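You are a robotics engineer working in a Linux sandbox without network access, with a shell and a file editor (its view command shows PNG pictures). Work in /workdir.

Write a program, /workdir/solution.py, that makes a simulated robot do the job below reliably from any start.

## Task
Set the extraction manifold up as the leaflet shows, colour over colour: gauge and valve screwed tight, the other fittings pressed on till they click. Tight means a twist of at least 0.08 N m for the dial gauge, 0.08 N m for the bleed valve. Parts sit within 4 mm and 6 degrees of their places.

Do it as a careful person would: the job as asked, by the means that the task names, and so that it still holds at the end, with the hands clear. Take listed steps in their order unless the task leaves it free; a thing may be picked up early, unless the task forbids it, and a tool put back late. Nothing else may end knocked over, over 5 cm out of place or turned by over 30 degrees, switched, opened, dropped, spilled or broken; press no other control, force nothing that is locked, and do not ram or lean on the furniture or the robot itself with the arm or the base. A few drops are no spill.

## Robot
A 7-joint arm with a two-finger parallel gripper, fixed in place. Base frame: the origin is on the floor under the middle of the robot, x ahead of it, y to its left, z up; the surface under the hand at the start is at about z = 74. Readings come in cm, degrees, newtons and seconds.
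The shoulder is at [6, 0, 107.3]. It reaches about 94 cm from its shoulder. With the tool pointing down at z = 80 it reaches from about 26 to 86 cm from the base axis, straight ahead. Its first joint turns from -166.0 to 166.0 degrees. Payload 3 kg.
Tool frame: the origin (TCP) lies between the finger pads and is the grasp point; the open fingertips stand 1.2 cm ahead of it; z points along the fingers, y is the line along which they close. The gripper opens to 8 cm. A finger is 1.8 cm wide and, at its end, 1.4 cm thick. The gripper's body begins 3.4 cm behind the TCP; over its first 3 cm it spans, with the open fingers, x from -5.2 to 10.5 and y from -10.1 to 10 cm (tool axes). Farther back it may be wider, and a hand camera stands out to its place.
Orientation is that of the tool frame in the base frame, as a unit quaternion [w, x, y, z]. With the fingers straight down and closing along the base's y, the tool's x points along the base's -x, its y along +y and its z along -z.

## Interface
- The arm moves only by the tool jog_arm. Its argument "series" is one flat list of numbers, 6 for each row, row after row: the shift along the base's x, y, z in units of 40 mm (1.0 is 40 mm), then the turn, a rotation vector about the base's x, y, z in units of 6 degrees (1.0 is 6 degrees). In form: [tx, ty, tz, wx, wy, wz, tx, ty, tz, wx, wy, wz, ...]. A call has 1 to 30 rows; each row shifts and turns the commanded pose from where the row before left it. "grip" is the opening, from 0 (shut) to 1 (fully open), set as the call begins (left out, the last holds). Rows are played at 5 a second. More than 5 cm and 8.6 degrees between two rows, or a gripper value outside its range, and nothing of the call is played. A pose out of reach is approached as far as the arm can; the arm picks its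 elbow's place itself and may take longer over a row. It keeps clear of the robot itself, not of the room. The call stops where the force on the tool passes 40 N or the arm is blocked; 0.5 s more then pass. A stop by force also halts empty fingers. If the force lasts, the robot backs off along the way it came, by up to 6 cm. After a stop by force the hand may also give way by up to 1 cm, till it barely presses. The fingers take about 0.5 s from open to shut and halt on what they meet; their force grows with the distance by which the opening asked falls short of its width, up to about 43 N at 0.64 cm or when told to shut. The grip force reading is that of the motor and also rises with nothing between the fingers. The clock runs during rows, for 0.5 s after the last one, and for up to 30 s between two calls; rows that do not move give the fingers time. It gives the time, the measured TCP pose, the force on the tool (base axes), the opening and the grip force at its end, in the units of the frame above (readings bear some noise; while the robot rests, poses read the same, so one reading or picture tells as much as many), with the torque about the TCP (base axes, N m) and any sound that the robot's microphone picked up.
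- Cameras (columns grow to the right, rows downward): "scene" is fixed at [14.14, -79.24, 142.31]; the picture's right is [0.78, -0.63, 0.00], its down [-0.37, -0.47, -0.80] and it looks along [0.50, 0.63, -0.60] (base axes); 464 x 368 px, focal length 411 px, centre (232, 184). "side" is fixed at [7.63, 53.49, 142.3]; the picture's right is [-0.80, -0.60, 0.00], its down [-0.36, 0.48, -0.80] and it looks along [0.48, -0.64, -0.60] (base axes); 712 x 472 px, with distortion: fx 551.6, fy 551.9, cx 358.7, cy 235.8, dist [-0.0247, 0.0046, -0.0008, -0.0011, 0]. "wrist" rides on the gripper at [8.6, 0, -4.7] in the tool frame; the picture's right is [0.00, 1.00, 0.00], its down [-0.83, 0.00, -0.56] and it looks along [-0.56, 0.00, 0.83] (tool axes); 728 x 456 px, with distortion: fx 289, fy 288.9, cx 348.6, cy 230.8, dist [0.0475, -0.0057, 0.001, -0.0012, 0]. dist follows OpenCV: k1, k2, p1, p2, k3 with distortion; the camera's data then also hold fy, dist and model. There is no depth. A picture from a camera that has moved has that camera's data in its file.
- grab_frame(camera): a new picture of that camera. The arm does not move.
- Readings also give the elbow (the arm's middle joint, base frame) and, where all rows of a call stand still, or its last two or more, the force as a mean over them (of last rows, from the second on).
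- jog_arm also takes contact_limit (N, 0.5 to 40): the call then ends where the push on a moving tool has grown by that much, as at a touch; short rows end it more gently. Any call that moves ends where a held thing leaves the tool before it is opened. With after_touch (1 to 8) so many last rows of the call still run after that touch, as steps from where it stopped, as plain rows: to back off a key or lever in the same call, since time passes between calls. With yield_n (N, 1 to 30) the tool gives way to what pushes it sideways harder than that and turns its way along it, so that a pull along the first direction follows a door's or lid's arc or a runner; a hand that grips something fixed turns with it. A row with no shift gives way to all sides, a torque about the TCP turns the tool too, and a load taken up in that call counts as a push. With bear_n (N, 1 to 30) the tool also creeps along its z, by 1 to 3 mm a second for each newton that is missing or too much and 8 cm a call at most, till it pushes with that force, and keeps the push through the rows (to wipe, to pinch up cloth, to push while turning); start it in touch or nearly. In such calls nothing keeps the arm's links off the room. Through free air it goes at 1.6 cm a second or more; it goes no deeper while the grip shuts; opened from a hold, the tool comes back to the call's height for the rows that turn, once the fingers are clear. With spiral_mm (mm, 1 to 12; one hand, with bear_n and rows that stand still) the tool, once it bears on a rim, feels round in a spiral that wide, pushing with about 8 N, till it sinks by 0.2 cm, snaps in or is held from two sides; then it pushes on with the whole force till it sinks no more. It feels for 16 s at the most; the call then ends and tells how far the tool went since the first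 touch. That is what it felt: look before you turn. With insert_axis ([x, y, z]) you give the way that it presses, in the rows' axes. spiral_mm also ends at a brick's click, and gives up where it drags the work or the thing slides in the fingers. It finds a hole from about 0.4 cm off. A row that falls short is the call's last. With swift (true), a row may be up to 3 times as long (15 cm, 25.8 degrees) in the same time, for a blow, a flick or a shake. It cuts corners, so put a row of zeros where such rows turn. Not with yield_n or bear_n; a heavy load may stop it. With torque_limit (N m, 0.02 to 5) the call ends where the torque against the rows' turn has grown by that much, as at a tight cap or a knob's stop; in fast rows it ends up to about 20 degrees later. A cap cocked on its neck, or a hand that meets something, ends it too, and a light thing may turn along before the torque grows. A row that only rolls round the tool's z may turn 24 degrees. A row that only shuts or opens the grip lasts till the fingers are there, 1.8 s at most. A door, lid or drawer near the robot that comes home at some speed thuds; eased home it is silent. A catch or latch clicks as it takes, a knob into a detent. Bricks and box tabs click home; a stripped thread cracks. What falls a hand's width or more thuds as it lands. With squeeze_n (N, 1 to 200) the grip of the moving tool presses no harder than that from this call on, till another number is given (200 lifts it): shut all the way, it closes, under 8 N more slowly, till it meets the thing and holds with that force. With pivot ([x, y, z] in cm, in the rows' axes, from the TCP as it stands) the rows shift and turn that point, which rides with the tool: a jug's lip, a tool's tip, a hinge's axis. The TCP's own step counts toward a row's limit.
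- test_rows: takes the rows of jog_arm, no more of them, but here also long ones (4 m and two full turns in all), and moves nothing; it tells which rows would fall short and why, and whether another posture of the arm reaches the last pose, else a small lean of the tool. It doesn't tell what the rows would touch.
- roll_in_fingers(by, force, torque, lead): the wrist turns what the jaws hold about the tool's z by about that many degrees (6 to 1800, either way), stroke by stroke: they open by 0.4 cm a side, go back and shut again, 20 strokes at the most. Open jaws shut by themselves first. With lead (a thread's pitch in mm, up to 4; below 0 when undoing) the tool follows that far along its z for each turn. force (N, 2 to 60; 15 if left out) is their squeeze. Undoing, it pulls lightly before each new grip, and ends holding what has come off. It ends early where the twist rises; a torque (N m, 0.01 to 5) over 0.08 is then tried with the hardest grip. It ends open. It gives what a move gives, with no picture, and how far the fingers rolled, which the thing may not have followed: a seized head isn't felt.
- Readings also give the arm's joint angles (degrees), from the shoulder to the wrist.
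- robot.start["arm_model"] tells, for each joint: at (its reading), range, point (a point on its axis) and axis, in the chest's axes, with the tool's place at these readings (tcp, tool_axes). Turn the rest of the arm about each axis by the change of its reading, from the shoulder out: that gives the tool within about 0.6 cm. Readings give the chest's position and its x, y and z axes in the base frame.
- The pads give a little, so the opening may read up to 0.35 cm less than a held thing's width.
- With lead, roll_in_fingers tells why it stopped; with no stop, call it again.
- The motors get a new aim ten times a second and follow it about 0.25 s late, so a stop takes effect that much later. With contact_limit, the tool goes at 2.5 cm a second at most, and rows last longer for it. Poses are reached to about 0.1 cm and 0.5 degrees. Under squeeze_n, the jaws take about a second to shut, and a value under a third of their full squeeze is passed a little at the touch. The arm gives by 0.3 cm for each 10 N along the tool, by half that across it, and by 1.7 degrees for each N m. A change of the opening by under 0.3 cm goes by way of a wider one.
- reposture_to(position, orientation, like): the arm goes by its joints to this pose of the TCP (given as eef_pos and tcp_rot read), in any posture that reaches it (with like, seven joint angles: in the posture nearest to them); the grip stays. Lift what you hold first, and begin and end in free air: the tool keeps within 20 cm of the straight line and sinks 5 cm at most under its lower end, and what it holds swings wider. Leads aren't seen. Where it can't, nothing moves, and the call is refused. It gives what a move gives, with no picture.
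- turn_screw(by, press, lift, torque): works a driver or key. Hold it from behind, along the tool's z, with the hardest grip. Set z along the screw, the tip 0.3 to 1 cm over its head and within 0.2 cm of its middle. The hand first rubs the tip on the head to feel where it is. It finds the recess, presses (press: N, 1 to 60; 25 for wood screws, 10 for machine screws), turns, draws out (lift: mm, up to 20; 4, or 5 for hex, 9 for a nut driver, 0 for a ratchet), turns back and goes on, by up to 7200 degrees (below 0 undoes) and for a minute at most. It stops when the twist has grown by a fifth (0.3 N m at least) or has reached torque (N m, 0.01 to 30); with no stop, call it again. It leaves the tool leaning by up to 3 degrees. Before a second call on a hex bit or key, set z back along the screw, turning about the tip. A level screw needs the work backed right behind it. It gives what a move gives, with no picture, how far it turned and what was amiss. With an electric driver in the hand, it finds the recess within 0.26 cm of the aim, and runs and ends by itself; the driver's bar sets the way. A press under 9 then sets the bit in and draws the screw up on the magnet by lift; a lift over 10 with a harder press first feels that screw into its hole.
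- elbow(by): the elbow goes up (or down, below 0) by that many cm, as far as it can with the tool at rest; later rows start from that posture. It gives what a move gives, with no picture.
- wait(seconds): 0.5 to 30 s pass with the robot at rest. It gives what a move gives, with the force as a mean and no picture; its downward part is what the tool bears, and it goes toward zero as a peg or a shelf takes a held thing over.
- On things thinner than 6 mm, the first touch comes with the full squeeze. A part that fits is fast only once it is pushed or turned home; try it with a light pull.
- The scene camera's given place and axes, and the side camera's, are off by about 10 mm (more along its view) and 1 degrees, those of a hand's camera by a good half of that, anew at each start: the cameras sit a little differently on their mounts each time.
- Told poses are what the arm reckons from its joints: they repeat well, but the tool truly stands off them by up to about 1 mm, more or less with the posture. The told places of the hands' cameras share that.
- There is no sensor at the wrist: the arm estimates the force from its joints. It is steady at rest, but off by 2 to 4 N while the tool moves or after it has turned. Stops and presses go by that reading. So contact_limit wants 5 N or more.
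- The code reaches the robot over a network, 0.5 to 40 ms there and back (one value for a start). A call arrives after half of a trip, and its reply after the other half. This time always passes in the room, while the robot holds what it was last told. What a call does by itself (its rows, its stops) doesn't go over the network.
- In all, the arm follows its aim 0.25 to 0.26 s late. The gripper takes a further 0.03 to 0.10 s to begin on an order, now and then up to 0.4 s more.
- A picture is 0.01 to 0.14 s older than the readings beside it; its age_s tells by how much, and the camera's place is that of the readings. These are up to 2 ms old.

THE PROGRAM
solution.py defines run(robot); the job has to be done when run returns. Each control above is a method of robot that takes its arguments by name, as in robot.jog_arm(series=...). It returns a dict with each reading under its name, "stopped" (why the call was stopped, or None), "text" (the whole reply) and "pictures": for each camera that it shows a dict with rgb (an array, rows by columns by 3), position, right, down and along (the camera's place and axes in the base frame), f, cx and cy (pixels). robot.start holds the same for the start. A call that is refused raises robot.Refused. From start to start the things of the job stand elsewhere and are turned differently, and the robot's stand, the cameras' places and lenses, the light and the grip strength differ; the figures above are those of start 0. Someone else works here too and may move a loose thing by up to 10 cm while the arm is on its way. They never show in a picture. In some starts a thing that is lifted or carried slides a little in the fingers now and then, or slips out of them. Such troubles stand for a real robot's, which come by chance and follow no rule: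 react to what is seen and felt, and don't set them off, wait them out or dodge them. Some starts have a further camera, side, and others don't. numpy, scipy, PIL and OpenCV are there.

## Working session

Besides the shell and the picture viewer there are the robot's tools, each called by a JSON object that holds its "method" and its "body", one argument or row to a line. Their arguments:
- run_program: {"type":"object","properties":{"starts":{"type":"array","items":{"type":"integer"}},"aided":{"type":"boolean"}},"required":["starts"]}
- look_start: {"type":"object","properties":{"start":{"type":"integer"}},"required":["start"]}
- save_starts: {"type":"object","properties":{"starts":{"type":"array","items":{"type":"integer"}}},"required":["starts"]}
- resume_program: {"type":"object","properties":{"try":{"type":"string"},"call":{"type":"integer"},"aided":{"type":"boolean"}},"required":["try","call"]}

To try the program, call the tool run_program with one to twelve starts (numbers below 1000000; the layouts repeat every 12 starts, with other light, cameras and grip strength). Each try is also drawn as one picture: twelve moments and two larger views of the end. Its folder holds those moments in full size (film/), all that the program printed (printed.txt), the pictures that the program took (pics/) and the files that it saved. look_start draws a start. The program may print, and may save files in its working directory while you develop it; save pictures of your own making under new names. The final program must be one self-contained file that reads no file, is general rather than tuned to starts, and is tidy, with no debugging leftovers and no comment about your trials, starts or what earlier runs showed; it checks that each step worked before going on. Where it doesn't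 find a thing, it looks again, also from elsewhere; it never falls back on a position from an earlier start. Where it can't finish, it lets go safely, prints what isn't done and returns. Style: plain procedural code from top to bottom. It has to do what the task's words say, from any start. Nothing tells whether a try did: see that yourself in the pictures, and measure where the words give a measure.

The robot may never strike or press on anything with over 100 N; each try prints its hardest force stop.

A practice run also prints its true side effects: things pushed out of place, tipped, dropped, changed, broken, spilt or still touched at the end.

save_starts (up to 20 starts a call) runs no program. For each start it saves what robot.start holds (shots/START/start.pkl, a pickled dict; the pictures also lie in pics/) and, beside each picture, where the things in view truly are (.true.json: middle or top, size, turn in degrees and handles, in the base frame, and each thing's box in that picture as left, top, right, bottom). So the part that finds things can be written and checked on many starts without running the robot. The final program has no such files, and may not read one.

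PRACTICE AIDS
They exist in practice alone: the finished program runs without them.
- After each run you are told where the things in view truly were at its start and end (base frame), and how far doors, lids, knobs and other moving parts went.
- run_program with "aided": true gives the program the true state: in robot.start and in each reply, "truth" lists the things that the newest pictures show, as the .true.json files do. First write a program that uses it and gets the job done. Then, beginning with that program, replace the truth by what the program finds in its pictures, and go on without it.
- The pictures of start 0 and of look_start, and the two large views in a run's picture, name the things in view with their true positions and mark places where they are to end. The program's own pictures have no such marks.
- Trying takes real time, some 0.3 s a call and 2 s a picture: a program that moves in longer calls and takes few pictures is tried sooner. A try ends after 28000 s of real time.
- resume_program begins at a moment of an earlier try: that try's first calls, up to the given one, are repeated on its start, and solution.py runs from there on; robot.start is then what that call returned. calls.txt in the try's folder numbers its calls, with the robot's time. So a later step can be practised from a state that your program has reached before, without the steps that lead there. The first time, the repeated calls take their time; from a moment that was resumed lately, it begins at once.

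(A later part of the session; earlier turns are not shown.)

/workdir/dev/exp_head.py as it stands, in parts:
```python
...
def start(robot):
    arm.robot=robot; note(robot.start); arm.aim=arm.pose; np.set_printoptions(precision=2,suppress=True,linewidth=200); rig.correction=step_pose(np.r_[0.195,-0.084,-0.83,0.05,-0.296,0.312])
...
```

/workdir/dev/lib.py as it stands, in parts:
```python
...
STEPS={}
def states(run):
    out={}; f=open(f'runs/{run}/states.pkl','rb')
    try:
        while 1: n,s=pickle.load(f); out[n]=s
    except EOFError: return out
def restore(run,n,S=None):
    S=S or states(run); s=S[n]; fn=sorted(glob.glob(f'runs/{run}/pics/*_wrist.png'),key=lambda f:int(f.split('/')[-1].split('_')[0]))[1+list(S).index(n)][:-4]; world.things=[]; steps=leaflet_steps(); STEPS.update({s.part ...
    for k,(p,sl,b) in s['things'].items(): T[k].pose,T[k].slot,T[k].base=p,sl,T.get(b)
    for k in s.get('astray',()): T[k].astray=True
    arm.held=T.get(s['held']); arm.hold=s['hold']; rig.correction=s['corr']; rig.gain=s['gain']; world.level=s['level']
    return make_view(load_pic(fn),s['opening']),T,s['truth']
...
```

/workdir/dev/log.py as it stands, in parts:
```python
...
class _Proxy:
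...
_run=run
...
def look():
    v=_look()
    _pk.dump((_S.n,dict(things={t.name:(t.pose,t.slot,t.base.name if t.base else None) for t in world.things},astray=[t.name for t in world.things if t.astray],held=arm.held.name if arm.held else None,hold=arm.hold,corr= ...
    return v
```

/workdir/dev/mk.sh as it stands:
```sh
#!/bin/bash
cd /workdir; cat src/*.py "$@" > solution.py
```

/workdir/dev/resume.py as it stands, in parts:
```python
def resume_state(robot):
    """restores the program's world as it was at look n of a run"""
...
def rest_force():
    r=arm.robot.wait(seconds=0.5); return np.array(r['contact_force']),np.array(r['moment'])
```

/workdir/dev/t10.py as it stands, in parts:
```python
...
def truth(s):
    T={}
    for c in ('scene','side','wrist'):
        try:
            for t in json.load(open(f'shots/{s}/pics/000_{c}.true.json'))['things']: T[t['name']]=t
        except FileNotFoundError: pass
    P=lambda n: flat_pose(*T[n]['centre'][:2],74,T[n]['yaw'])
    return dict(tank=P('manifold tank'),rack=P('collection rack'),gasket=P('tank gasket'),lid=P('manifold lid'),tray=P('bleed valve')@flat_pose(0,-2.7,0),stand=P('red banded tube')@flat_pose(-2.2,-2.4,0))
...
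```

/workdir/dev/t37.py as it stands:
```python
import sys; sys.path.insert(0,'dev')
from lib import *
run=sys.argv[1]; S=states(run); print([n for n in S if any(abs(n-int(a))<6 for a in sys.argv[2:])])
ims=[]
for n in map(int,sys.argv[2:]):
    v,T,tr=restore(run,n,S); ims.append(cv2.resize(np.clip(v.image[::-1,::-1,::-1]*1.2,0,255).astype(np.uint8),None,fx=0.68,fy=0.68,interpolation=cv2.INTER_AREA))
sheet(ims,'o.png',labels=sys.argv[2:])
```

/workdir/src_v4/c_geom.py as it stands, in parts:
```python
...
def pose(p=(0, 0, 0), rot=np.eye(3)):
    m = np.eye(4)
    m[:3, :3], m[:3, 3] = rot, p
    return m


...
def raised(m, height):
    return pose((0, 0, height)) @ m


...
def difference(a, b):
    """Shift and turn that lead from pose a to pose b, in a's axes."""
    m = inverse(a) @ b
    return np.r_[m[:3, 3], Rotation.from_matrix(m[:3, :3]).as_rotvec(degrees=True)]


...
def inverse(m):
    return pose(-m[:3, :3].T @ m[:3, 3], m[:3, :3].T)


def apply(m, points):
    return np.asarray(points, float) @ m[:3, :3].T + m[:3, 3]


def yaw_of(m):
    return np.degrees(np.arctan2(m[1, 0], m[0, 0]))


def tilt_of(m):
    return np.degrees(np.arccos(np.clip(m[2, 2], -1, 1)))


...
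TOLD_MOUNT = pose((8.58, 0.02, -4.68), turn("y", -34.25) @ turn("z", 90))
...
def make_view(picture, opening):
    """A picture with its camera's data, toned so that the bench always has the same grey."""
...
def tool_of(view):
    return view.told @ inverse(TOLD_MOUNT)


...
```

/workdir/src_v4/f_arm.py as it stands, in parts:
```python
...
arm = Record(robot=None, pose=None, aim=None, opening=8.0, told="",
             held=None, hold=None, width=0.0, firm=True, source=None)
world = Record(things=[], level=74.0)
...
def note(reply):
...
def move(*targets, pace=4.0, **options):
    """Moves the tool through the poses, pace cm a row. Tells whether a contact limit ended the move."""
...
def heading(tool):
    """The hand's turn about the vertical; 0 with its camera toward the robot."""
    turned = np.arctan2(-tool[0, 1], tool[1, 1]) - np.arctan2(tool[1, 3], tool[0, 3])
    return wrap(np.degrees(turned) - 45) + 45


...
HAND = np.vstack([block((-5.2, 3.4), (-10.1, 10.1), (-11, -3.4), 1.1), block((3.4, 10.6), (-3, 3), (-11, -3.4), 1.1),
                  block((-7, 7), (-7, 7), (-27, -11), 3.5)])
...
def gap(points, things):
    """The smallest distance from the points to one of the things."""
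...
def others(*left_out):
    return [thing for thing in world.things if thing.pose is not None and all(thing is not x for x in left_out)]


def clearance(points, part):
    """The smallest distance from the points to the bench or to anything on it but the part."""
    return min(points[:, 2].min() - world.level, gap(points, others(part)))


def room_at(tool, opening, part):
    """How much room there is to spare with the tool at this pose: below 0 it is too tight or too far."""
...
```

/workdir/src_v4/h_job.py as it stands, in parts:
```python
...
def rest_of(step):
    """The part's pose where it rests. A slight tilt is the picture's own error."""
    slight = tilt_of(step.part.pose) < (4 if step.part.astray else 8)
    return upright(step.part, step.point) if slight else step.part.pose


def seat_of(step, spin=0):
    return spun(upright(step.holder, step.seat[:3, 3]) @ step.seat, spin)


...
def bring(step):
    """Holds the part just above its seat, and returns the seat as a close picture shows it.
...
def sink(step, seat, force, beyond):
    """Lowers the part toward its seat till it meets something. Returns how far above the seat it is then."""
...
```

View /workdir/runs/028_start45/film.png

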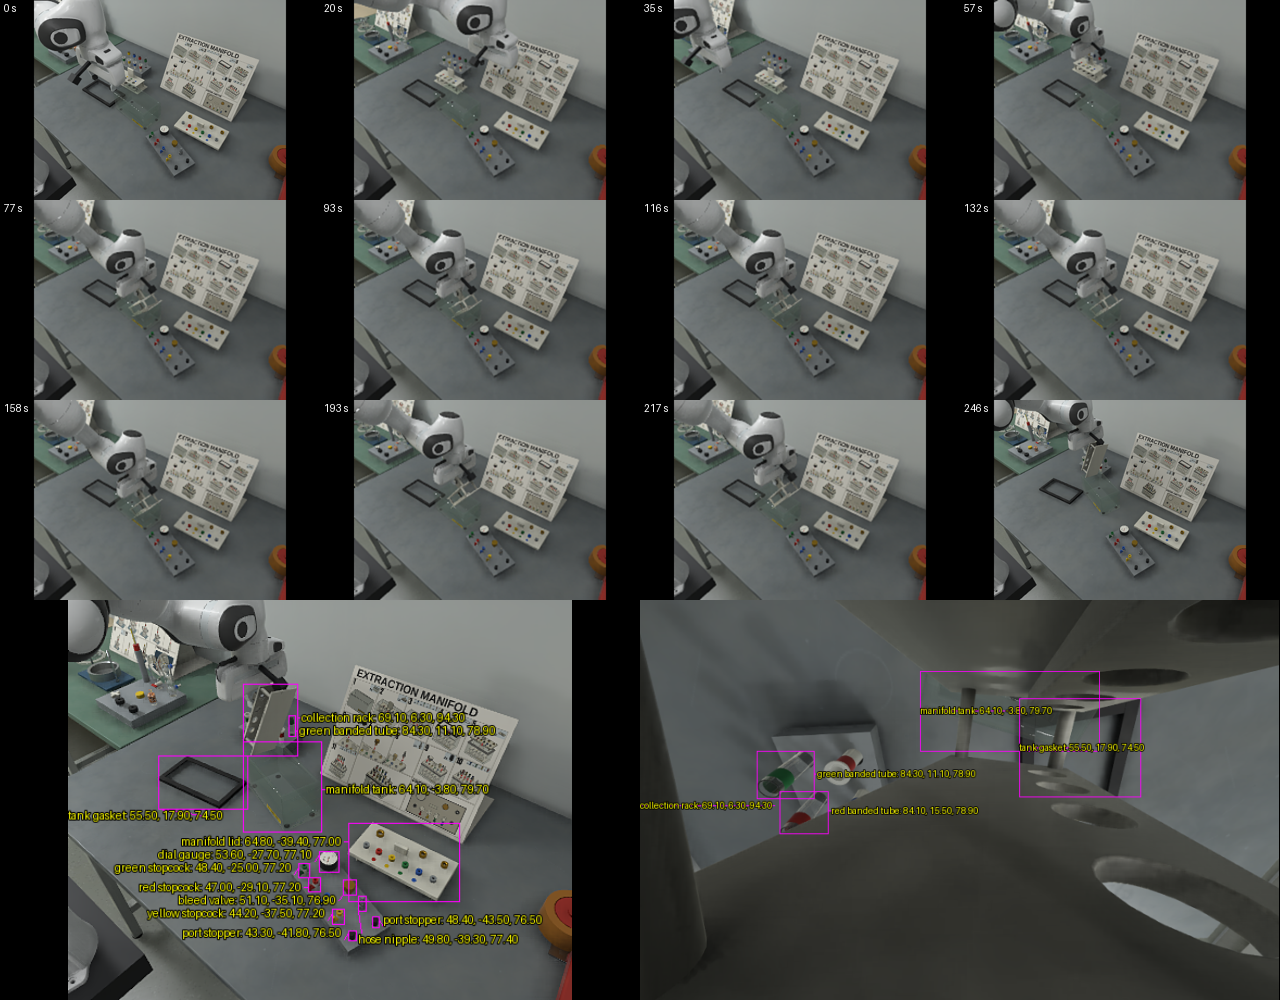

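```bash
cd /workdir; cat > dev/t50.py <<'E'
import sys; sys.path.insert(0,'dev')
from lib import *
for s in range(36,48):
    run=f'028_start{s}'; S=states(run); 
    for n in S:
        if S[n]['held']=='rack':
            t=S[n]['things']['tank'][0]; print(s,n,'tank',t[:3,3].round(2),round(yaw_of(t),1),'level',round(S[n]['level'],2),'corr',difference(np.eye(4),S[n]['corr']).round(2)); break
E
python3 dev/t50.py; for s in $(seq 36 47); do grep -m3 -E " sink |hold \[" runs/028_start$s/log.txt | cut -c1-80 | tr '\n' ' '; echo; done; python3 dev/t37.py 028_start45 24 28 33 37 61
```

```text
36 33 tank [ 61.62 -10.08  74.03] -109.7 level 73.95 corr [-0.02  0.39 -0.01  0.08 -0.03 -0.13]
37 33 tank [ 54.33 -11.37  73.93] -95.4 level 73.82 corr [-0.34  0.67  0.66  0.16  0.1   0.12]
38 33 tank [ 59.52 -10.93  74.02] -73.9 level 73.96 corr [ 0.13  0.06 -0.83  0.5   0.63  0.45]
39 33 tank [ 59.7  -10.28  74.1 ] -94.0 level 74.01 corr [-0.1   0.4   0.94  0.07 -0.03 -0.3 ]
40 33 tank [56.9  -9.55 73.96] -70.2 level 73.9 corr [ 0.38 -0.11 -0.99 -0.12  0.7   0.1 ]
41 33 tank [ 58.13 -11.52  73.99] -109.0 level 73.94 corr [-0.38 -0.08 -0.44  0.33  0.35 -0.32]
42 31 tank [ 56.72 -11.16  74.06] -61.6 level 73.99 corr [ 0.22  0.08 -0.79  0.08  0.15  0.24]
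43 33 tank [ 55.69 -10.1   74.01] -109.8 level 73.94 corr [ 0.15  0.11  0.73  0.22 -0.16 -0.06]
44 33 tank [ 61.63 -10.06  74.06] -62.6 level 73.97 corr [ 0.35 -0.06 -1.23 -0.29 -0.4  -0.13]
45 33 tank [55.59 -9.86 73.98] -94.4 level 73.95 corr [-0.16  0.96 -0.58  0.12 -0.26 -0.42]
46 31 tank [61.54 -9.75 73.89] -99.4 level 73.83 corr [-0.2   0.29 -0.79 -0.11  0.45  0.05]
47 33 tank [62.39 -9.18 74.01] -111.1 level 73.91 corr [ 0.43 -0.17  0.94  0.06  0.4  -0.19]
[39|68]   sink 0.03 lateral [-0.04  0.01] [59|98]   sink 0.46 lateral [-0.04  0.08] [78|124]   sink 0.42 lateral [0.06 0.  ] 
[39|72]   sink 0.04 lateral [0.02 0.05] [59|102]   sink 0.44 lateral [ 0.03 -0.02] [79|129]   sink 0.43 lateral [0.07 0.02] 
[39|68]   sink 0.01 lateral [-0.01 -0.02] [59|99]   sink 0.44 lateral [0.01 0.01] [78|125]   sink 0.42 lateral [0.02 0.02] 
[39|70]   sink 0.01 lateral [0.03 0.05] [59|100]   sink 0.46 lateral [ 0.   -0.05] [78|126]   sink 0.42 lateral [-0.01 -0.02] 
[39|70]   sink 0.08 lateral [0.01 0.03] [59|102]   sink 0.39 lateral [-0.01 -0.04] [78|128]   sink 0.42 lateral [ 0.02 -0.02] 
[39|66]   sink 0.04 lateral [-0.04 -0.01] [59|97]   sink 0.43 lateral [0.05 0.  ] [78|123]   sink 0.4 lateral [0.02 0.1 ] 
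[37|65]   sink 0.03 lateral [0.07 0.05] [57|96]   sink 0.42 lateral [0.05 0.02] [74|119]  * hold [-0.  -0.   0.2  0.   0.   0. ]  
[39|70]   sink 0.08 lateral [0.03 0.06] [59|101]   sink 0.4 lateral [-0.02  0.  ] [78|127]   sink 0.42 lateral [0.04 0.01] 
[39|69]   sink 0.03 lateral [ 0.03 -0.01] [59|99]   sink 0.41 lateral [-0.03  0.02] [78|126]   sink 0.41 lateral [0.06 0.09] 
[33|56]    hold [-0.2 -0.   0.1 -0.1  0.1  0. ]  [39|64]   sink 10.03 lateral [-0.2   0.06] [41|69]   sink 4.16 lateral [-0.42  0.05] 
[37|62]   sink 0.11 lateral [0.02 0.1 ] [57|92]   sink 0.36 lateral [-0.12 -0.01] [77|118]   sink 0.35 lateral [0.06 0.02] 
[39|68]   sink 0.0 lateral [0.02 0.05] [59|98]   sink 0.42 lateral [ 0.07 -0.05] [78|125]   sink 0.42 lateral [-0.   -0.02] 
[20, 22, 24, 26, 28, 33, 37, 61]
```

View /workdir/o.png

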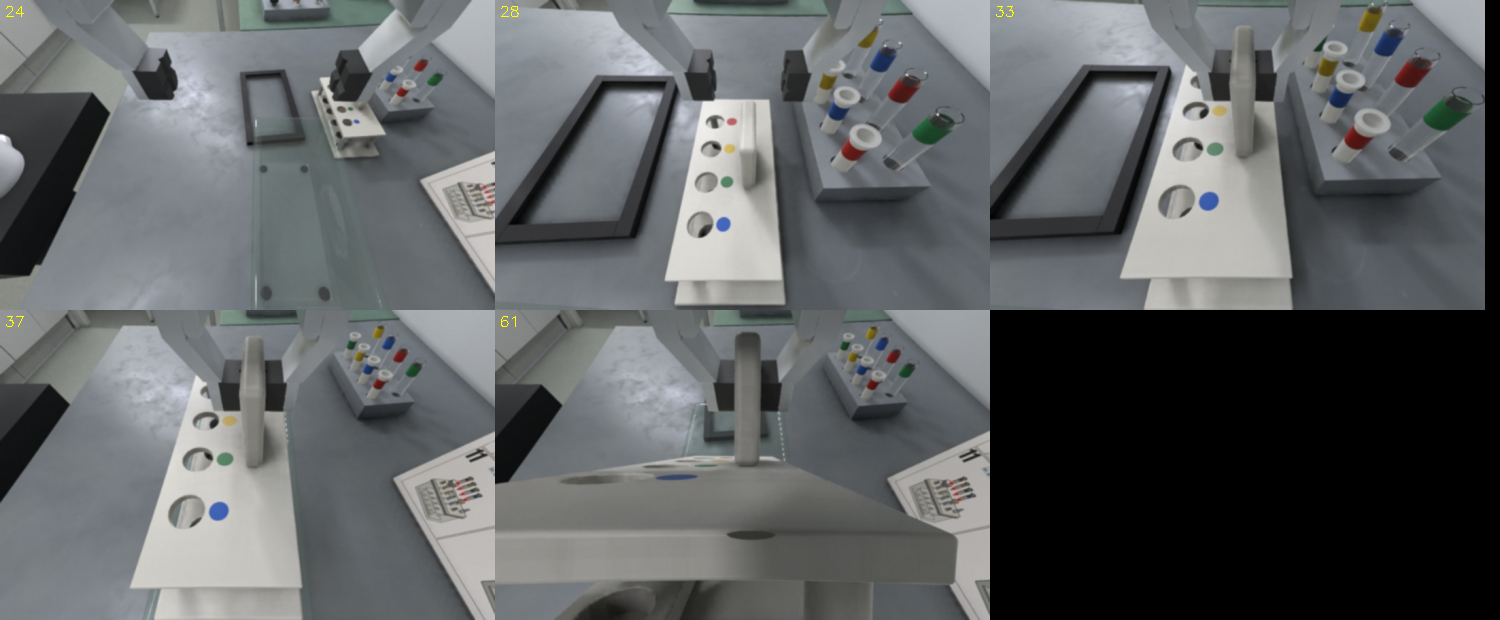

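```bash
cd /workdir; cat dev/embed.py dev/resume.py; cat dev/x.py; cat dev/sub.py; sed -n 125,150p runs/028_start43/log.txt | cut -c1-170
```

```text
import pickle,base64,zlib,sys
run,n=sys.argv[1],int(sys.argv[2])
f=open(f'/workdir/runs/{run}/states.pkl','rb'); S={}
try:
    while 1: k,s=pickle.load(f); S[k]=s
except EOFError: pass
s=S[n]; s.pop('truth'); open('/workdir/dev/state.py','w').write("\nimport base64,zlib\n_N=%d\n_STATE=_pk.loads(zlib.decompress(base64.b64decode(%r)))\n"%(n,base64.b64encode(zlib.compress(pickle.dumps(s)))))


def resume_state(robot):
    """restores the program's world as it was at look n of a run"""
    s=_STATE; n=_N; arm.robot=_Proxy(robot); steps=leaflet_steps(); T={t.name:t for t in world.things}
    for k,(p,sl,b) in s['things'].items(): T[k].pose,T[k].slot,T[k].base=p,sl,T.get(b)
    rig.correction=s['corr']; rig.gain=s['gain']; world.level=s['level']; _S.n=n
    for k in s.get('astray',()): T[k].astray=True
    arm.held=T.get(s['held']); arm.hold=s['hold']
    note(arm.robot.wait(seconds=0.5)); arm.aim=arm.pose; arm.width=arm.opening
    return {st.part.name:st for st in steps},T
def tru(name):
    look(); t=_S.truth.get(name,[{}])[0]; return t.get('centre'),t.get('yaw'),t.get('tilt')
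def rest_force():
    r=arm.robot.wait(seconds=0.5); return np.array(r['contact_force']),np.array(r['moment'])

def run(robot):
    steps,T=resume_state(robot)
    for n in ('gauge','valve','nipple','left stopper','red stopcock','red cartridge'): mount(steps[n])
    withdraw(steps['gauge'])
def sub(p,a,b):
    p='/workdir/'+p; s=open(p).read(); assert s.count(a)==1,(p,a,s.count(a)); open(p,'w').write(s.replace(a,b))
def between(p,a,b,new):
    p='/workdir/'+p; s=open(p).read(); i=s.index(a); j=s.index(b,i) if b else len(s); open(p,'w').write(s[:i]+new+s[j:])
[182|314]  * likeliest [56.5 14.3 74.6] tilt 0 bear -19 sup 0.77 true  cpu 13.1
[184|333]    stays fit rack 0.99 d [ 0.01  0.02 -0.01 -0.08  0.01  0.  ] 
[187|340]    still_ther fit gasket 1.00 d [ 0.01  0.01 -0.02 -0.13  0.08 -0.18] 
[192|345]    g fit gasket 1.00 d [-0.   -0.05  0.04 -0.26  0.1   0.16] 
[192|345]  * picked w 1.22 loose heading 75 slant 0 lean 0 room 0.7 [0.  0.3]
[192|345]  * lay_down gasket
[196|351]  * find_stray gasket
[198|355]    find_stray fit gasket 1.00 d [-0.02 -0.   -0.03  0.15 -0.31 -0.11] 
[200|357]    inspected fit gasket 1.00 d [-0.01 -0.01  0.02  0.36 -0.37 -0.31] 
[202|360]    inspected fit gasket 1.00 d [ 0.   -0.    0.    0.02 -0.1  -0.03] 
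[202|360]  * likeliest [56.5 14.4 74.6] tilt 0 bear 126 sup 0.77 true  cpu 10.8
[204|377]    stays fit rack 0.98 d [-0.04  0.03  0.01 -0.04  0.01  0.01] 
[207|383]    still_ther fit gasket 1.00 d [ 0.02  0.02 -0.02 -0.22  0.14 -0.08] 
[212|389]    g fit gasket 1.00 d [ 0.01 -0.06  0.05 -0.36  0.01  0.25] 
[212|389]  * picked w 1.22 loose heading 75 slant 0 lean 0 room 0.71 [0.  0.3]
[212|389]  * lay_down gasket
[216|395]  * find_stray gasket
[218|399]    find_stray fit gasket 1.00 d [-0.07 -0.    0.    0.21 -0.25 -0.01] 
[220|400]    inspected fit gasket 1.00 d [-0.03  0.01 -0.01  0.02  0.07  0.05] 
[222|404]    inspected fit gasket 1.00 d [-0.    0.   -0.   -0.03  0.14  0.06] 
[222|404]  * likeliest [56.6 14.4 74.6] tilt 0 bear 16 sup 0.78 true  cpu 10.5
[224|420]    stays fit rack 0.99 d [ 0.05 -0.04 -0.02 -0.05  0.02 -0.05] 
[227|427]    still_ther fit gasket 1.00 d [-0.01 -0.02  0.02  0.07  0.05 -0.05] 
[232|432]    g fit gasket 1.00 d [-0.01 -0.05 -0.01 -0.18  0.02 -0.05] 
[232|432]  * picked w 1.22 loose heading 75 slant 0 lean 0 room 0.74 [0.  0.3]
[232|432]  * lay_down gasket
```

```bash
cd /workdir; cat > dev/t51.py <<'E'
import sys; sys.path.insert(0,'dev')
from lib import *
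for s in range(36,48):
    run=f'028_start{s}'; S=states(run); n=[n for n in S if S[n]['things']['gasket'][0] is not None][2]
    v,T,tr=restore(run,n,S); st=STEPS['gasket']; st.home=st.part.pose; arm.held=None
    g=st.grasps[0]; tool=rest_of(st)@g.pose
    print(s,'room',round(room_at(tool,g.width+st.play[0],st.part),2),'hand',round(clearance(apply(tool,HAND),st.part),2),[(t.name,round(gap(apply(tool,HAND),[t]),1)) for t in others(st.part) if gap(apply(tool,HAND),[t])<2.5],'head',round(heading(tool)), 'table',round(apply(tool,HAND)[:,2].min()-world.level,2))
E
python3 dev/t51.py
```

```text
36 room 0.68 hand 4.37 [] head 66 table 5.28
37 room 0.59 hand 5.19 [] head 57 table 5.19
38 room 0.6 hand 4.83 [] head 58 table 5.2
39 room 0.56 hand 5.16 [] head 73 table 5.16
40 room 0.69 hand 2.56 [] head 92 table 5.29
41 room 0.57 hand 5.17 [] head 78 table 5.17
42 room 0.62 hand 5.22 [] head 70 table 5.22
43 room -0.77 hand 0.03 [('tank', np.float64(0.0))] head 75 table 5.3
44 room 0.6 hand 4.08 [] head 79 table 5.2
45 room 0.4 hand 1.2 [('tank', np.float64(1.2))] head 78 table 5.3
46 room 0.7 hand 3.8 [] head 73 table 5.3
47 room 0.71 hand 3.4 [] head 81 table 5.31
```

```bash
cd /workdir; cat > dev/x.py <<'E'

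def run(robot):
    steps,T=resume_state(robot); st=steps['rack']; st.home=arm.held.pose
    def rep(tag):
        v=look(); t=_S.truth['rack'][0]; c=apply(arm.held.pose,(0,0,t['size'][2]/2))
        print(tag,'true',t['centre'],t['yaw'],t['tilt'],t['size'],'est',c.round(2),round(yaw_of(arm.held.pose),1),round(tilt_of(arm.held.pose),1),'tank',[(x['centre'],x['yaw']) for x in _S.truth.get('tank',[])],'F,M',*rest_force())
    rep('start'); seat=seat_of(st); print('seat',seat[:3,3],yaw_of(seat))
    target=seat@inverse(arm.hold)
    for h in (10.8,10.4,10.1,9.8,9.4):
        print(move(raised(target,h),pace=0.2,contact_limit=15)); rep(h)
E
python3 dev/embed.py 028_start45 37; dev/mk.sh dev/log.py dev/state.py dev/resume.py dev/x.py
```

```text
(no output)
```

{"method": "resume_program", "body": {
  "try": "028_start45",
  "call": 37,
  "aided": true
}}

```text
start 45: the program ran to its end; ended at 74 s after 18 calls; force stops 0; side effects: spe rack is still touched; picture: runs/029_start45/film.png
truly, at the start (base frame, cm): manifold tank middle [55.7, -9.8, 79.7], turned -94.0 degrees; collection rack middle [69.9, 9.8, 78.9], turned -90.0 degrees; tank gasket middle [55.3, 15.7, 74.5], turned -88.0 degrees; manifold lid middle [64.8, -39.4, 77.0], turned -86.0 degrees; red banded tube middle [84.1, 15.5, 78.9], turned -88.0 degrees; yellow banded tube middle [83.8, 24.3, 78.9], turned -88.0 degrees; green banded tube middle [84.3, 11.1, 78.9], turned -88.0 degrees; blue banded tube middle [84.0, 19.9, 78.9], turned -88.0 degrees; dial gauge middle [53.6, -27.7, 77.1], turned -108.0 degrees; bleed valve middle [51.1, -35.1, 76.9], turned -108.0 degrees; hose nipple middle [49.8, -39.3, 77.4], turned -108.0 degrees; port stopper middle [43.3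, -41.8, 76.5], turned -108.0 degrees; port stopper middle [48.4, -43.5, 76.5], turned -108.0 degrees; red stopcock middle [47.0, -29.1, 77.2], turned -108.0 degrees; yellow stopcock middle [44.2, -37.5, 77.2], turned -108.0 degrees; green stopcock middle [48.4, -25.0, 77.2], turned -108.0 degrees
truly, at the end (base frame, cm): manifold tank middle [55.7, -9.8, 79.7], turned -94.0 degrees; collection rack middle [55.7, -9.9, 89.1], turned -94.0 degrees; tank gasket middle [55.3, 15.7, 74.5], turned -88.0 degrees; manifold lid middle [64.8, -39.4, 77.0], turned -86.0 degrees; red banded tube middle [84.1, 15.5, 78.9], turned -88.0 degrees; yellow banded tube middle [83.8, 24.3, 78.9], turned -88.0 degrees; green banded tube middle [84.3, 11.1, 78.9], turned -88.0 degrees; blue banded tube middle [84.0, 19.9, 78.9], turned -88.0 degrees; dial gauge middle [53.6, -27.7, 77.1], turned -108.0 degrees; bleed valve middle [51.1, -35.1, 76.9], turned -108.0 degrees; hose nipple middle [49.8, -39.3, 77.4], turned -108.0 degrees; port stopper middle [43.3, -41.8, 76.5], turned -108.0 degrees; port stopper middle [48.4, -43.5, 76.5], turned -108.0 degrees; red stopcock middle [47.0, -29.1, 77.2], turned -108.0 degrees; yellow stopcock middle [44.2, -37.5, 77.2], turned -108.0 degrees; green stopcock middle [48.4, -25.0, 77.2], turned -108.0 degrees
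start true [55.7, -10.0, 91.3] -94.0 0 [18.7, 8.2, 9.8] est [ 55.62 -10.1   91.37] -94.1 0.1 tank [([55.7, -9.8, 79.7], -94.0)] F,M [ 0.1 -0.1 -1.8] [ 0.21 -0.08  0.28]
seat [55.59 -9.86 74.98] -94.37414143457997
False
10.8 true [55.7, -9.9, 90.5] -94.0 1 [18.7, 8.2, 9.8] est [55.61 -9.97 90.55] -94.5 0.4 tank [([55.7, -9.8, 79.7], -94.0)] F,M [ 0.1  0.2 -1.7] [-0.21 -0.06 -0.06]
False
10.4 true [55.7, -9.9, 90.1] -94.0 1 [18.7, 8.2, 9.8] est [55.61 -9.98 90.12] -94.6 0.4 tank [([55.7, -9.8, 79.7], -94.0)] F,M [-1.2 -1.3 -1.4] [ 0.17 -0.13  0.  ]
False
10.1 true [55.7, -9.9, 89.8] -94.0 1 [18.7, 8.2, 9.8] est [55.63 -9.99 89.86] -94.6 0.4 tank [([55.7, -9.8, 79.7], -94.0)] F,M [ 0.4  0.  -1.8] [-0.1  0.1  0.1]
False
9.8 true [55.7, -9.9, 89.5] -94.0 1 [18.7, 8.2, 9.8] est [55.62 -9.98 89.54] -94.6 0.4 tank [([55.7, -9.8, 79.7], -94.0)] F,M [ 0.6  0.  -1.2] [ 0.02 -0.02 -0.03]
False
9.4 true [55.7, -9.9, 89.1] -94.0 1 [18.7, 8.2, 9.8] est [55.64 -9.98 89.13] -94.6 0.4 tank [([55.7, -9.8, 79.7], -94.0)] F,M [-0.8  0.8 -2.7] [-0.06 -0.02 -0.15]
```

```bash
cd /workdir; cat > dev/x.py <<'E'

_move=move
def move(*t,**k):
    r=_move(*t,**k)
    print(_S.n,'move',k,r,'lag',difference(t[-1],arm.pose).round(2),'bottom lag',difference(t[-1]@arm.hold,arm.held.pose).round(2) if arm.held else '')
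    return r
def run(robot):
    steps,T=resume_state(robot); st=steps['rack']; st.home=arm.held.pose
    seat=bring(st)
    print(sink(st,seat,15,-8.5))
    v=look(); t=_S.truth['rack'][0]; print(t['centre'],t['tilt'],apply(arm.held.pose,(0,0,4.9)))
E
python3 dev/embed.py 028_start45 33; dev/mk.sh dev/log.py dev/state.py dev/resume.py dev/x.py; python3 - <<'E'
import sys; sys.path.insert(0,'/workdir/dev')
import os; os.chdir('/workdir')
from lib import *
for s in range(36,48):
    run=f'028_start{s}'; S=states(run); n=[n for n in S if S[n]['held']=='rack'][1]
    v,T,tr=restore(run,n,S); st=STEPS['rack']
    print(s,n,difference(seat_of(st),T['rack'].pose).round(2))
E
```

```text
36 37 [-0.03 -0.03 11.6   0.1   0.01  0.08]
37 37 [ 0.    0.02 11.62 -0.07 -0.1   0.14]
38 37 [-0.04  0.02 11.57  0.07  0.11  0.06]
39 37 [ 0.07  0.08 11.63  0.06 -0.25 -0.14]
40 37 [ 0.01  0.13 11.57 -0.03  0.06  0.04]
41 37 [ 0.01 -0.04 11.58 -0.   -0.1  -0.05]
42 35 [ 0.05  0.03 11.55 -0.05 -0.09  0.13]
43 37 [ 0.08  0.07 11.57  0.18  0.06 -0.12]
44 37 [ 0.05 -0.04 11.55 -0.05  0.02  0.1 ]
45 37 [ 0.25  0.02 11.46 -0.06 -0.16  0.31]
46 35 [ 0.09  0.09 11.53  0.13 -0.13  0.14]
47 37 [ 0.09  0.05 11.65 -0.16 -0.17  0.11]
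```

{"method": "resume_program", "body": {
  "try": "028_start45",
  "call": 33,
  "aided": true
}}

```text
start 45: the program ran to its end; ended at 65 s after 8 calls; force stops 0; side effects: spe rack is still touched; picture: runs/030_start45/film.png
truly, at the start (base frame, cm): manifold tank middle [55.7, -9.8, 79.7], turned -94.0 degrees; collection rack middle [69.9, 9.8, 78.9], turned -90.0 degrees; tank gasket middle [55.3, 15.7, 74.5], turned -88.0 degrees; manifold lid middle [64.8, -39.4, 77.0], turned -86.0 degrees; red banded tube middle [84.1, 15.5, 78.9], turned -88.0 degrees; yellow banded tube middle [83.8, 24.3, 78.9], turned -88.0 degrees; green banded tube middle [84.3, 11.1, 78.9], turned -88.0 degrees; blue banded tube middle [84.0, 19.9, 78.9], turned -88.0 degrees; dial gauge middle [53.6, -27.7, 77.1], turned -108.0 degrees; bleed valve middle [51.1, -35.1, 76.9], turned -108.0 degrees; hose nipple middle [49.8, -39.3, 77.4], turned -108.0 degrees; port stopper middle [43.3, -41.8, 76.5], turned -108.0 degrees; port stopper middle [48.4, -43.5, 76.5], turned -108.0 degrees; red stopcock middle [47.0, -29.1, 77.2], turned -108.0 degrees; yellow stopcock middle [44.2, -37.5, 77.2], turned -108.0 degrees; green stopcock middle [48.4, -25.0, 77.2], turned -108.0 degrees
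truly, at the end (base frame, cm): manifold tank middle [55.7, -9.8, 79.7], turned -94.0 degrees; collection rack middle [55.8, -9.9, 88.3], turned -94.0 degrees; tank gasket middle [55.3, 15.7, 74.5], turned -88.0 degrees; manifold lid middle [64.8, -39.4, 77.0], turned -86.0 degrees; red banded tube middle [84.1, 15.5, 78.9], turned -88.0 degrees; yellow banded tube middle [83.8, 24.3, 78.9], turned -88.0 degrees; green banded tube middle [84.3, 11.1, 78.9], turned -88.0 degrees; blue banded tube middle [84.0, 19.9, 78.9], turned -88.0 degrees; dial gauge middle [53.6, -27.7, 77.1], turned -108.0 degrees; bleed valve middle [51.1, -35.1, 76.9], turned -108.0 degrees; hose nipple middle [49.8, -39.3, 77.4], turned -108.0 degrees; port stopper middle [43.3, -41.8, 76.5], turned -108.0 degrees; port stopper middle [48.4, -43.5, 76.5], turned -108.0 degrees; red stopcock middle [47.0, -29.1, 77.2], turned -108.0 degrees; yellow stopcock middle [44.2, -37.5, 77.2], turned -108.0 degrees; green stopcock middle [48.4, -25.0, 77.2], turned -108.0 degrees
35 move {'pace': 2.5} False lag [0.05 0.01 0.02 0.   0.   0.  ] bottom lag [ 0.05 -0.01 -0.02  0.    0.    0.  ]
36 move {} False lag [ 0.05  0.06 -0.06  0.07 -0.25 -0.08] bottom lag [ 0.01 -0.05  0.06  0.07  0.25  0.08]
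37 move {'pace': 2.5, 'contact_limit': 15} False lag [ 0.04  0.02 -0.06  0.07 -0.25 -0.16] bottom lag [ 0.   -0.01  0.06  0.07  0.25  0.16]
39 move {'pace': 2.5, 'contact_limit': 15} False lag [ 0.03  0.01 -0.05 -0.04 -0.4  -0.1 ] bottom lag [-0.03 -0.01  0.05 -0.04  0.4   0.1 ]
40 move {'pace': 0.4, 'contact_limit': 15} False lag [ 0.03 -0.03 -0.05 -0.04 -0.4  -0.1 ] bottom lag [-0.03  0.03  0.05 -0.04  0.4   0.1 ]
8.554218157548462
[55.8, -9.9, 88.3] 0 [ 55.65 -10.01  88.33]
```

```bash
cd /workdir; cat > dev/x.py <<'E'

_move=move
def move(*t,**k):
    r=_move(*t,**k)
    print(_S.n,k,r,'lag',(arm.pose[:3,3]-t[-1][:3,3]).round(2),difference(t[-1],arm.pose)[3:].round(2))
    return r
_sf=set_fingers
def set_fingers(*a):
    p=arm.pose; _sf(*a); print(_S.n,'fingers',(arm.pose[:3,3]-p[:3,3]).round(2))
_sink=sink
def sink(*a):
    print(_sink(*a)); raise SystemError
def run(robot):
    try: _run(_Proxy(robot))
    except SystemError: pass
E
dev/mk.sh dev/log.py dev/x.py
```

```text
(no output)
```

{"method": "run_program", "body": {
  "starts": [45],
  "aided": true
}}

```text
start 45: the program ran to its end; ended at 71 s after 39 calls; force stops 0; side effects: spe rack is still touched; picture: runs/031_start45/film.png
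truly, at the start (base frame, cm): manifold tank middle [55.7, -9.8, 79.7], turned -94.0 degrees; collection rack middle [69.9, 9.8, 78.9], turned -90.0 degrees; tank gasket middle [55.3, 15.7, 74.5], turned -88.0 degrees; manifold lid middle [64.8, -39.4, 77.0], turned -86.0 degrees; red banded tube middle [84.1, 15.5, 78.9], turned -88.0 degrees; yellow banded tube middle [83.8, 24.3, 78.9], turned -88.0 degrees; green banded tube middle [84.3, 11.1, 78.9], turned -88.0 degrees; blue banded tube middle [84.0, 19.9, 78.9], turned -88.0 degrees; dial gauge middle [53.6, -27.7, 77.1], turned -108.0 degrees; bleed valve middle [51.1, -35.1, 76.9], turned -108.0 degrees; hose nipple middle [49.8, -39.3, 77.4], turned -108.0 degrees; port stopper middle [43.3, -41.8, 76.5], turned -108.0 degrees; port stopper middle [48.4, -43.5, 76.5], turned -108.0 degrees; red stopcock middle [47.0, -29.1, 77.2], turned -108.0 degrees; yellow stopcock middle [44.2, -37.5, 77.2], turned -108.0 degrees; green stopcock middle [48.4, -25.0, 77.2], turned -108.0 degrees
truly, at the end (base frame, cm): manifold tank middle [55.7, -9.8, 79.7], turned -94.0 degrees; collection rack middle [55.8, -9.9, 79.9], turned -94.0 degrees; tank gasket middle [55.3, 15.7, 74.5], turned -88.0 degrees; manifold lid middle [64.8, -39.4, 77.0], turned -86.0 degrees; red banded tube middle [84.1, 15.5, 78.9], turned -88.0 degrees; yellow banded tube middle [83.8, 24.3, 78.9], turned -88.0 degrees; green banded tube middle [84.3, 11.1, 78.9], turned -88.0 degrees; blue banded tube middle [84.0, 19.9, 78.9], turned -88.0 degrees; dial gauge middle [53.6, -27.7, 77.1], turned -108.0 degrees; bleed valve middle [51.1, -35.1, 76.9], turned -108.0 degrees; hose nipple middle [49.8, -39.3, 77.4], turned -108.0 degrees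; port stopper middle [43.3, -41.8, 76.5], turned -108.0 degrees; port stopper middle [48.4, -43.5, 76.5], turned -108.0 degrees; red stopcock middle [47.0, -29.1, 77.2], turned -108.0 degrees; yellow stopcock middle [44.2, -37.5, 77.2], turned -108.0 degrees; green stopcock middle [48.4, -25.0, 77.2], turned -108.0 degrees
1 {} False lag [-0.04 -0.06 -0.02] [-0.11  0.11  0.  ]
3 {} False lag [-0.06  0.01 -0.08] [0.34 0.13 0.29]
5 {} False lag [-0.06 -0.01 -0.  ] [ 0.02 -0.23 -0.02]
7 {} False lag [ 0.06 -0.02  0.08] [ 0.04  0.08 -0.13]
9 {} False lag [-0.07 -0.06 -0.01] [-0.11  0.08  0.18]
11 {} False lag [-0.01 -0.02  0.02] [ 0.1  -0.14 -0.37]
13 {} False lag [-0.06 -0.02  0.01] [-0.16  0.19 -0.18]
15 {} False lag [-0.07 -0.13 -0.05] [ 0.11 -0.11  0.11]
17 {} False lag [-0.02 -0.1  -0.04] [0.23 0.   0.  ]
19 {} False lag [-0.04 -0.09 -0.03] [ 0.11 -0.11  0.  ]
21 {} False lag [-0.06 -0.15 -0.01] [ 0.   -0.11  0.  ]
23 {'grip': 1} False lag [-0.   -0.07  0.07] [0.01 0.16 0.15]
25 {'grip': 0.42374999999999996} False lag [-0.08 -0.03  0.03] [ 0.08 -0.08  0.  ]
27 {'pace': 2.5, 'contact_limit': 15, 'grip': 0.42374999999999996} False lag [-0.02 -0.08  0.07] [ 0.08 -0.08 -0.06]
29 {'pace': 2.5, 'contact_limit': 15} False lag [-0.04 -0.03  0.02] [ 0.08 -0.08 -0.07]
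30 {'pace': 1, 'contact_limit': 10} False lag [-0.08 -0.09  0.03] [ 0.08 -0.08 -0.07]
31 fingers [-0.01  0.    0.  ]
32 {'pace': 1.5} False lag [-0.05 -0.08 -0.  ] [ 0.08 -0.08 -0.07]
34 {'pace': 2.5} False lag [-0.04 -0.07  0.01] [ 0.06 -0.06 -0.05]
35 {} False lag [-0.09 -0.02  0.08] [-0.14 -0.29 -0.07]
36 {'pace': 2.5, 'contact_limit': 15} False lag [-0.06 -0.01  0.04] [ 0.19  0.02 -0.07]
38 {'pace': 2.5, 'contact_limit': 15} False lag [-0.05 -0.    0.03] [ 0.17 -0.08 -0.03]
39 {'pace': 0.4, 'contact_limit': 15} False lag [ 0.1  -0.01  0.44] [-0.07  0.01 -0.03]
0.19069474765697692
```

```bash
cd /workdir; python3 - <<'E'
import sys; sys.path.insert(0,'/workdir/dev')
from lib import *
for run in '028_start45','031_start45':
    S=states(run)
    for n in (22,24,26,28,33,37):
        v,T,tr=restore(run,n,S); t=tool_of(v); print(run,n,t[:3,3].round(2),round(yaw_of(t),2),'rack',T['rack'].pose[:3,3].round(2),'hold',None if arm.hold is None else arm.hold[:3,3].round(2))
E
grep -E "fit rack|hold" runs/031_start45/log.txt | cut -c1-200; sed -n 28,36p runs/031_start45/calls.txt
```

```text
028_start45 22 [ 45.85 -24.06 104.86] -179.97 rack [69.8   9.9  73.92] hold None
028_start45 24 [50.6  -9.66 98.76] -94.64 rack [69.8   9.9  73.92] hold None
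028_start45 26 [71.12  9.71 88.9 ] -89.87 rack [69.8   9.9  73.92] hold None
028_start45 28 [71.22  9.38 87.15] -89.87 rack [69.81  9.64 74.04] hold None
028_start45 33 [71.22  9.4  85.58] -89.9 rack [69.87  9.46 76.89] hold [-0.07  1.35  8.69]
028_start45 37 [ 56.94 -10.42  95.03] -94.07 rack [ 55.6  -10.11  86.45] hold [-0.25  1.37  8.58]
031_start45 22 [ 45.78 -24.14 104.89] 179.93 rack [69.81  9.88 73.95] hold None
031_start45 24 [50.58 -9.68 98.9 ] -94.71 rack [69.81  9.88 73.95] hold None
031_start45 26 [71.11  9.71 89.08] -89.71 rack [69.81  9.88 73.95] hold None
031_start45 28 [71.15  9.43 87.19] -89.73 rack [69.78  9.65 74.05] hold None
031_start45 33 [71.13  9.4  85.64] -89.75 rack [69.79  9.49 76.91] hold [-0.08  1.35  8.73]
031_start45 37 [ 56.88 -10.38  95.08] -94.34 rack [ 55.57 -10.02  86.48] hold [-0.25  1.4   8.59]
[16|20]    survey fit rack 0.92 d [ 0.1  -0.22 -0.01  0.01  0.05 -2.67] err [-0.08 -0.09 -0.05] yaw 0.3 tilt 0.0/0
[26|51]    stays fit rack 0.87 d [ 0.23 -0.03  0.1  -0.04  0.01 -0.07] err [ 0.15 -0.11  0.05] yaw 0.3 tilt 0.1/0
[28|52]    stays fit rack 0.94 d [ 0.03 -0.01  0.01 -0.06 -0.06 -0.01] err [ 0.17 -0.12  0.06] yaw 0.3 tilt 0.1/0
[33|58]    g fit rack 0.97 d [-0.17 -0.05  0.14 -0.21 -0.03 -0.02] err [ 0.14 -0.05  0.05] yaw 0.2 tilt 0.2/0
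[33|58]    hold [-0.2 -0.   0.1 -0.2 -0.  -0. ] err [ 0.14 -0.05  0.05] yaw 0.2 tilt 0.2/0
[37|63]    g fit rack 0.89 d [-0.01 -0.   -0.01 -0.02  0.1  -0.04] err [ 0.12 -0.14  0.07] yaw -0.4 tilt 0.2/0
28 52.4 s grab_frame
29 53.7 s jog_arm
30 55.8 s jog_arm
31 56.9 s jog_arm
32 58.0 s jog_arm
33 58.0 s grab_frame
34 59.3 s jog_arm
35 62.0 s jog_arm
36 63.3 s jog_arm
```

{"method": "save_starts", "body": {
  "starts": [36,37,38,39,40,41,42,43,44,45,46,47]
}}

```text
shots/36: start.pkl, pics/000_scene.true.json, pics/000_wrist.true.json, pics/000_side.true.json
shots/37: start.pkl, pics/000_scene.true.json, pics/000_wrist.true.json, pics/000_side.true.json
shots/38: start.pkl, pics/000_scene.true.json, pics/000_wrist.true.json, pics/000_side.true.json
shots/39: start.pkl, pics/000_scene.true.json, pics/000_wrist.true.json, pics/000_side.true.json
shots/40: start.pkl, pics/000_scene.true.json, pics/000_wrist.true.json, pics/000_side.true.json
shots/41: start.pkl, pics/000_scene.true.json, pics/000_wrist.true.json, pics/000_side.true.json
shots/42: start.pkl, pics/000_scene.true.json, pics/000_wrist.true.json, pics/000_side.true.json
shots/43: start.pkl, pics/000_scene.true.json, pics/000_wrist.true.json, pics/000_side.true.json
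shots/44: start.pkl, pics/000_scene.true.json, pics/000_wrist.true.json, pics/000_side.true.json
shots/45: start.pkl, pics/000_scene.true.json, pics/000_wrist.true.json, pics/000_side.true.json
shots/46: start.pkl, pics/000_scene.true.json, pics/000_wrist.true.json, pics/000_side.true.json
shots/47: start.pkl, pics/000_scene.true.json, pics/000_wrist.true.json, pics/000_side.true.json
```

```bash
cd /workdir; python3 - <<'E'
import sys; sys.path.insert(0,'/workdir/dev')
from lib import *
for s in list(range(0,32))+list(range(36,48)):
    d=pickle.load(open(f'shots/{s}/start.pkl','rb')); note(d); v=make_view(d['pictures']['wrist'],8)
    print(s,difference(arm.pose@TOLD_MOUNT,v.told).round(2),difference(arm.pose,tool_of(v)).round(2))
E
```

```text
0 [ 0.02  0.01  0.01 -0.07 -0.1   0.03] [-0.02 -0.   -0.01  0.07 -0.07  0.08]
1 [-0.02 -0.01  0.02  0.04 -0.05 -0.07] [ 0.   -0.02  0.03  0.08  0.04 -0.02]
2 [-0.01 -0.04 -0.01  0.03 -0.   -0.06] [ 0.04 -0.01  0.02  0.04  0.03 -0.05]
3 [-0.    0.    0.01  0.05 -0.01  0.01] [-0.01 -0.01  0.02 -0.    0.05  0.01]
4 [-0.03  0.01  0.04  0.03  0.11 -0.11] [-0.03 -0.01  0.03 -0.03  0.03 -0.15]
5 [ 0.01 -0.03 -0.01  0.09  0.    0.04] [ 0.04  0.    0.02 -0.02  0.09  0.03]
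6 [0.   0.02 0.03 0.01 0.09 0.1 ] [-0.03  0.01  0.01 -0.13  0.01  0.03]
7 [-0.01  0.01 -0.04  0.03  0.02  0.06] [ 0.02 -0.01 -0.04 -0.05  0.03  0.04]
8 [-0.   -0.05 -0.01  0.04 -0.   -0.03] [ 0.05 -0.    0.03  0.02  0.04 -0.02]
9 [-0.02 -0.01 -0.02  0.16 -0.04  0.01] [ 0.03 -0.03  0.02  0.03  0.16  0.03]
10 [-0.02  0.02  0.03  0.07 -0.01  0.02] [-0.02 -0.02  0.02 -0.01  0.07  0.02]
11 [-0.01 -0.02 -0.04 -0.03 -0.02 -0.06] [ 0.04 -0.01 -0.03  0.05 -0.03 -0.04]
12 [ 0.   -0.01  0.   -0.03  0.04  0.05] [ 0.01  0.    0.01 -0.06 -0.03  0.02]
13 [-0.08 -0.02  0.01  0.06  0.02  0.02] [ 0.02 -0.08  0.03 -0.03  0.06  0.  ]
14 [ 0.03 -0.01  0.01  0.03  0.09 -0.02] [ 0.    0.05  0.01 -0.07  0.03 -0.07]
15 [-0.02  0.03  0.02  0.02  0.08 -0.01] [-0.04 -0.01  0.   -0.06  0.02 -0.05]
16 [-0.02  0.02  0.02 -0.01  0.01  0.1 ] [-0.03 -0.03 -0.   -0.07 -0.01  0.08]
17 [-0.    0.04 -0.01  0.04  0.06  0.01] [-0.03  0.01 -0.02 -0.06  0.04 -0.02]
18 [ 0.02 -0.    0.02  0.01  0.04 -0.06] [-0.01  0.03  0.02 -0.01  0.01 -0.07]
19 [-0.02  0.    0.01  0.01  0.02  0.05] [-0.01 -0.02  0.01 -0.04  0.01  0.03]
20 [-0.06  0.    0.02  0.15 -0.   -0.01] [ 0.   -0.06  0.04  0.01  0.15 -0.  ]
21 [-0.04 -0.04  0.02  0.02 -0.05 -0.09] [ 0.02 -0.04  0.05  0.09  0.02 -0.04]
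22 [ 0.01 -0.01 -0.02  0.08 -0.04 -0.02] [0.03 0.01 0.   0.04 0.08 0.  ]
23 [-0.08  0.01  0.03  0.03 -0.04 -0.11] [-0.02 -0.08  0.02  0.09  0.03 -0.07]
24 [-0.04 -0.   -0.01  0.03 -0.07  0.09] [ 0.01 -0.06 -0.01  0.01  0.03  0.11]
25 [ 0.03  0.02  0.03 -0.06 -0.04 -0.  ] [-0.04  0.02  0.    0.03 -0.06  0.02]
26 [-0.04 -0.03 -0.03 -0.02 -0.02  0.02] [ 0.04 -0.04 -0.01  0.   -0.02  0.03]
27 [ 0.   -0.   -0.02  0.13 -0.04 -0.05] [ 0.02 -0.    0.01  0.06  0.13 -0.02]
28 [-0.05  0.02  0.    0.1  -0.1   0.03] [-0.01 -0.07  0.01  0.06  0.1   0.08]
29 [-0.06  0.01  0.06  0.01  0.05  0.06] [-0.04 -0.06  0.04 -0.08  0.01  0.02]
30 [-0.02 -0.03  0.01 -0.02  0.06  0.09] [ 0.02 -0.02  0.03 -0.1  -0.02  0.04]
31 [-0.04  0.02  0.02  0.04 -0.11  0.06] [-0.03 -0.06  0.01  0.06  0.04  0.11]
36 [-0.03 -0.05 -0.01  0.01 -0.04 -0.04] [ 0.05 -0.03  0.02  0.05  0.01 -0.02]
37 [ 0.01 -0.03 -0.01  0.17  0.01  0.04] [ 0.04  0.01  0.03 -0.03  0.17  0.03]
38 [ 0.01  0.01 -0.02  0.02 -0.05  0.03] [ 0.    0.   -0.02  0.03  0.02  0.05]
39 [-0.02  0.01  0.03 -0.   -0.04  0.01] [-0.02 -0.03  0.02  0.03 -0.    0.03]
40 [-0.04  0.04  0.04  0.14 -0.07  0.02] [-0.05 -0.05  0.03  0.05  0.14  0.06]
41 [-0.02 -0.02 -0.02  0.07 -0.07  0.01] [ 0.04 -0.03  0.01  0.05  0.07  0.05]
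42 [-0.03  0.02  0.01  0.05 -0.03  0.06] [-0.02 -0.04  0.01 -0.01  0.05  0.07]
43 [-0.05 -0.02 -0.05  0.12 -0.04 -0.05] [ 0.06 -0.05 -0.01  0.06  0.12 -0.02]
44 [-0.05 -0.01 -0.01  0.04  0.    0.  ] [ 0.01 -0.05  0.01 -0.    0.04  0.  ]
45 [ 0.03 -0.2  -0.01  0.06 -0.03  0.02] [0.18 0.02 0.11 0.01 0.06 0.03]
46 [-0.06  0.01  0.    0.08 -0.11 -0.04] [-0.   -0.08  0.01  0.11  0.08  0.03]
47 [-0.01  0.02  0.03 -0.02 -0.07  0.05] [-0.03 -0.03  0.01  0.03 -0.02  0.08]
```

```bash
cd /workdir; cat runs/031_start45/pics/000_wrist.json | head -c 600; echo; cat > dev/x.py <<'E'

_look2=look
def look():
    v=_look2(); print(_S.n,difference(arm.pose,tool_of(v)).round(2)); return v
_sink=sink
def sink(*a):
    print(_sink(*a)); raise SystemError
def run(robot):
    try: _run(_Proxy(robot))
    except SystemError: pass
E
dev/mk.sh dev/log.py dev/x.py
```

```text
{"position": [30.45, -12.28, 110.33], "right": [0.0006, 1.0, 0.0018], "down": [0.8272, -0.0015, 0.5619], "along": [0.5619, 0.0012, -0.8272], "f": 289.0, "cx": 348.6, "cy": 230.8, "fy": 288.9, "dist": [0.0475, -0.0057, 0.001, -0.0012, 0], "model": "radial", "age_s": 0.02}
```

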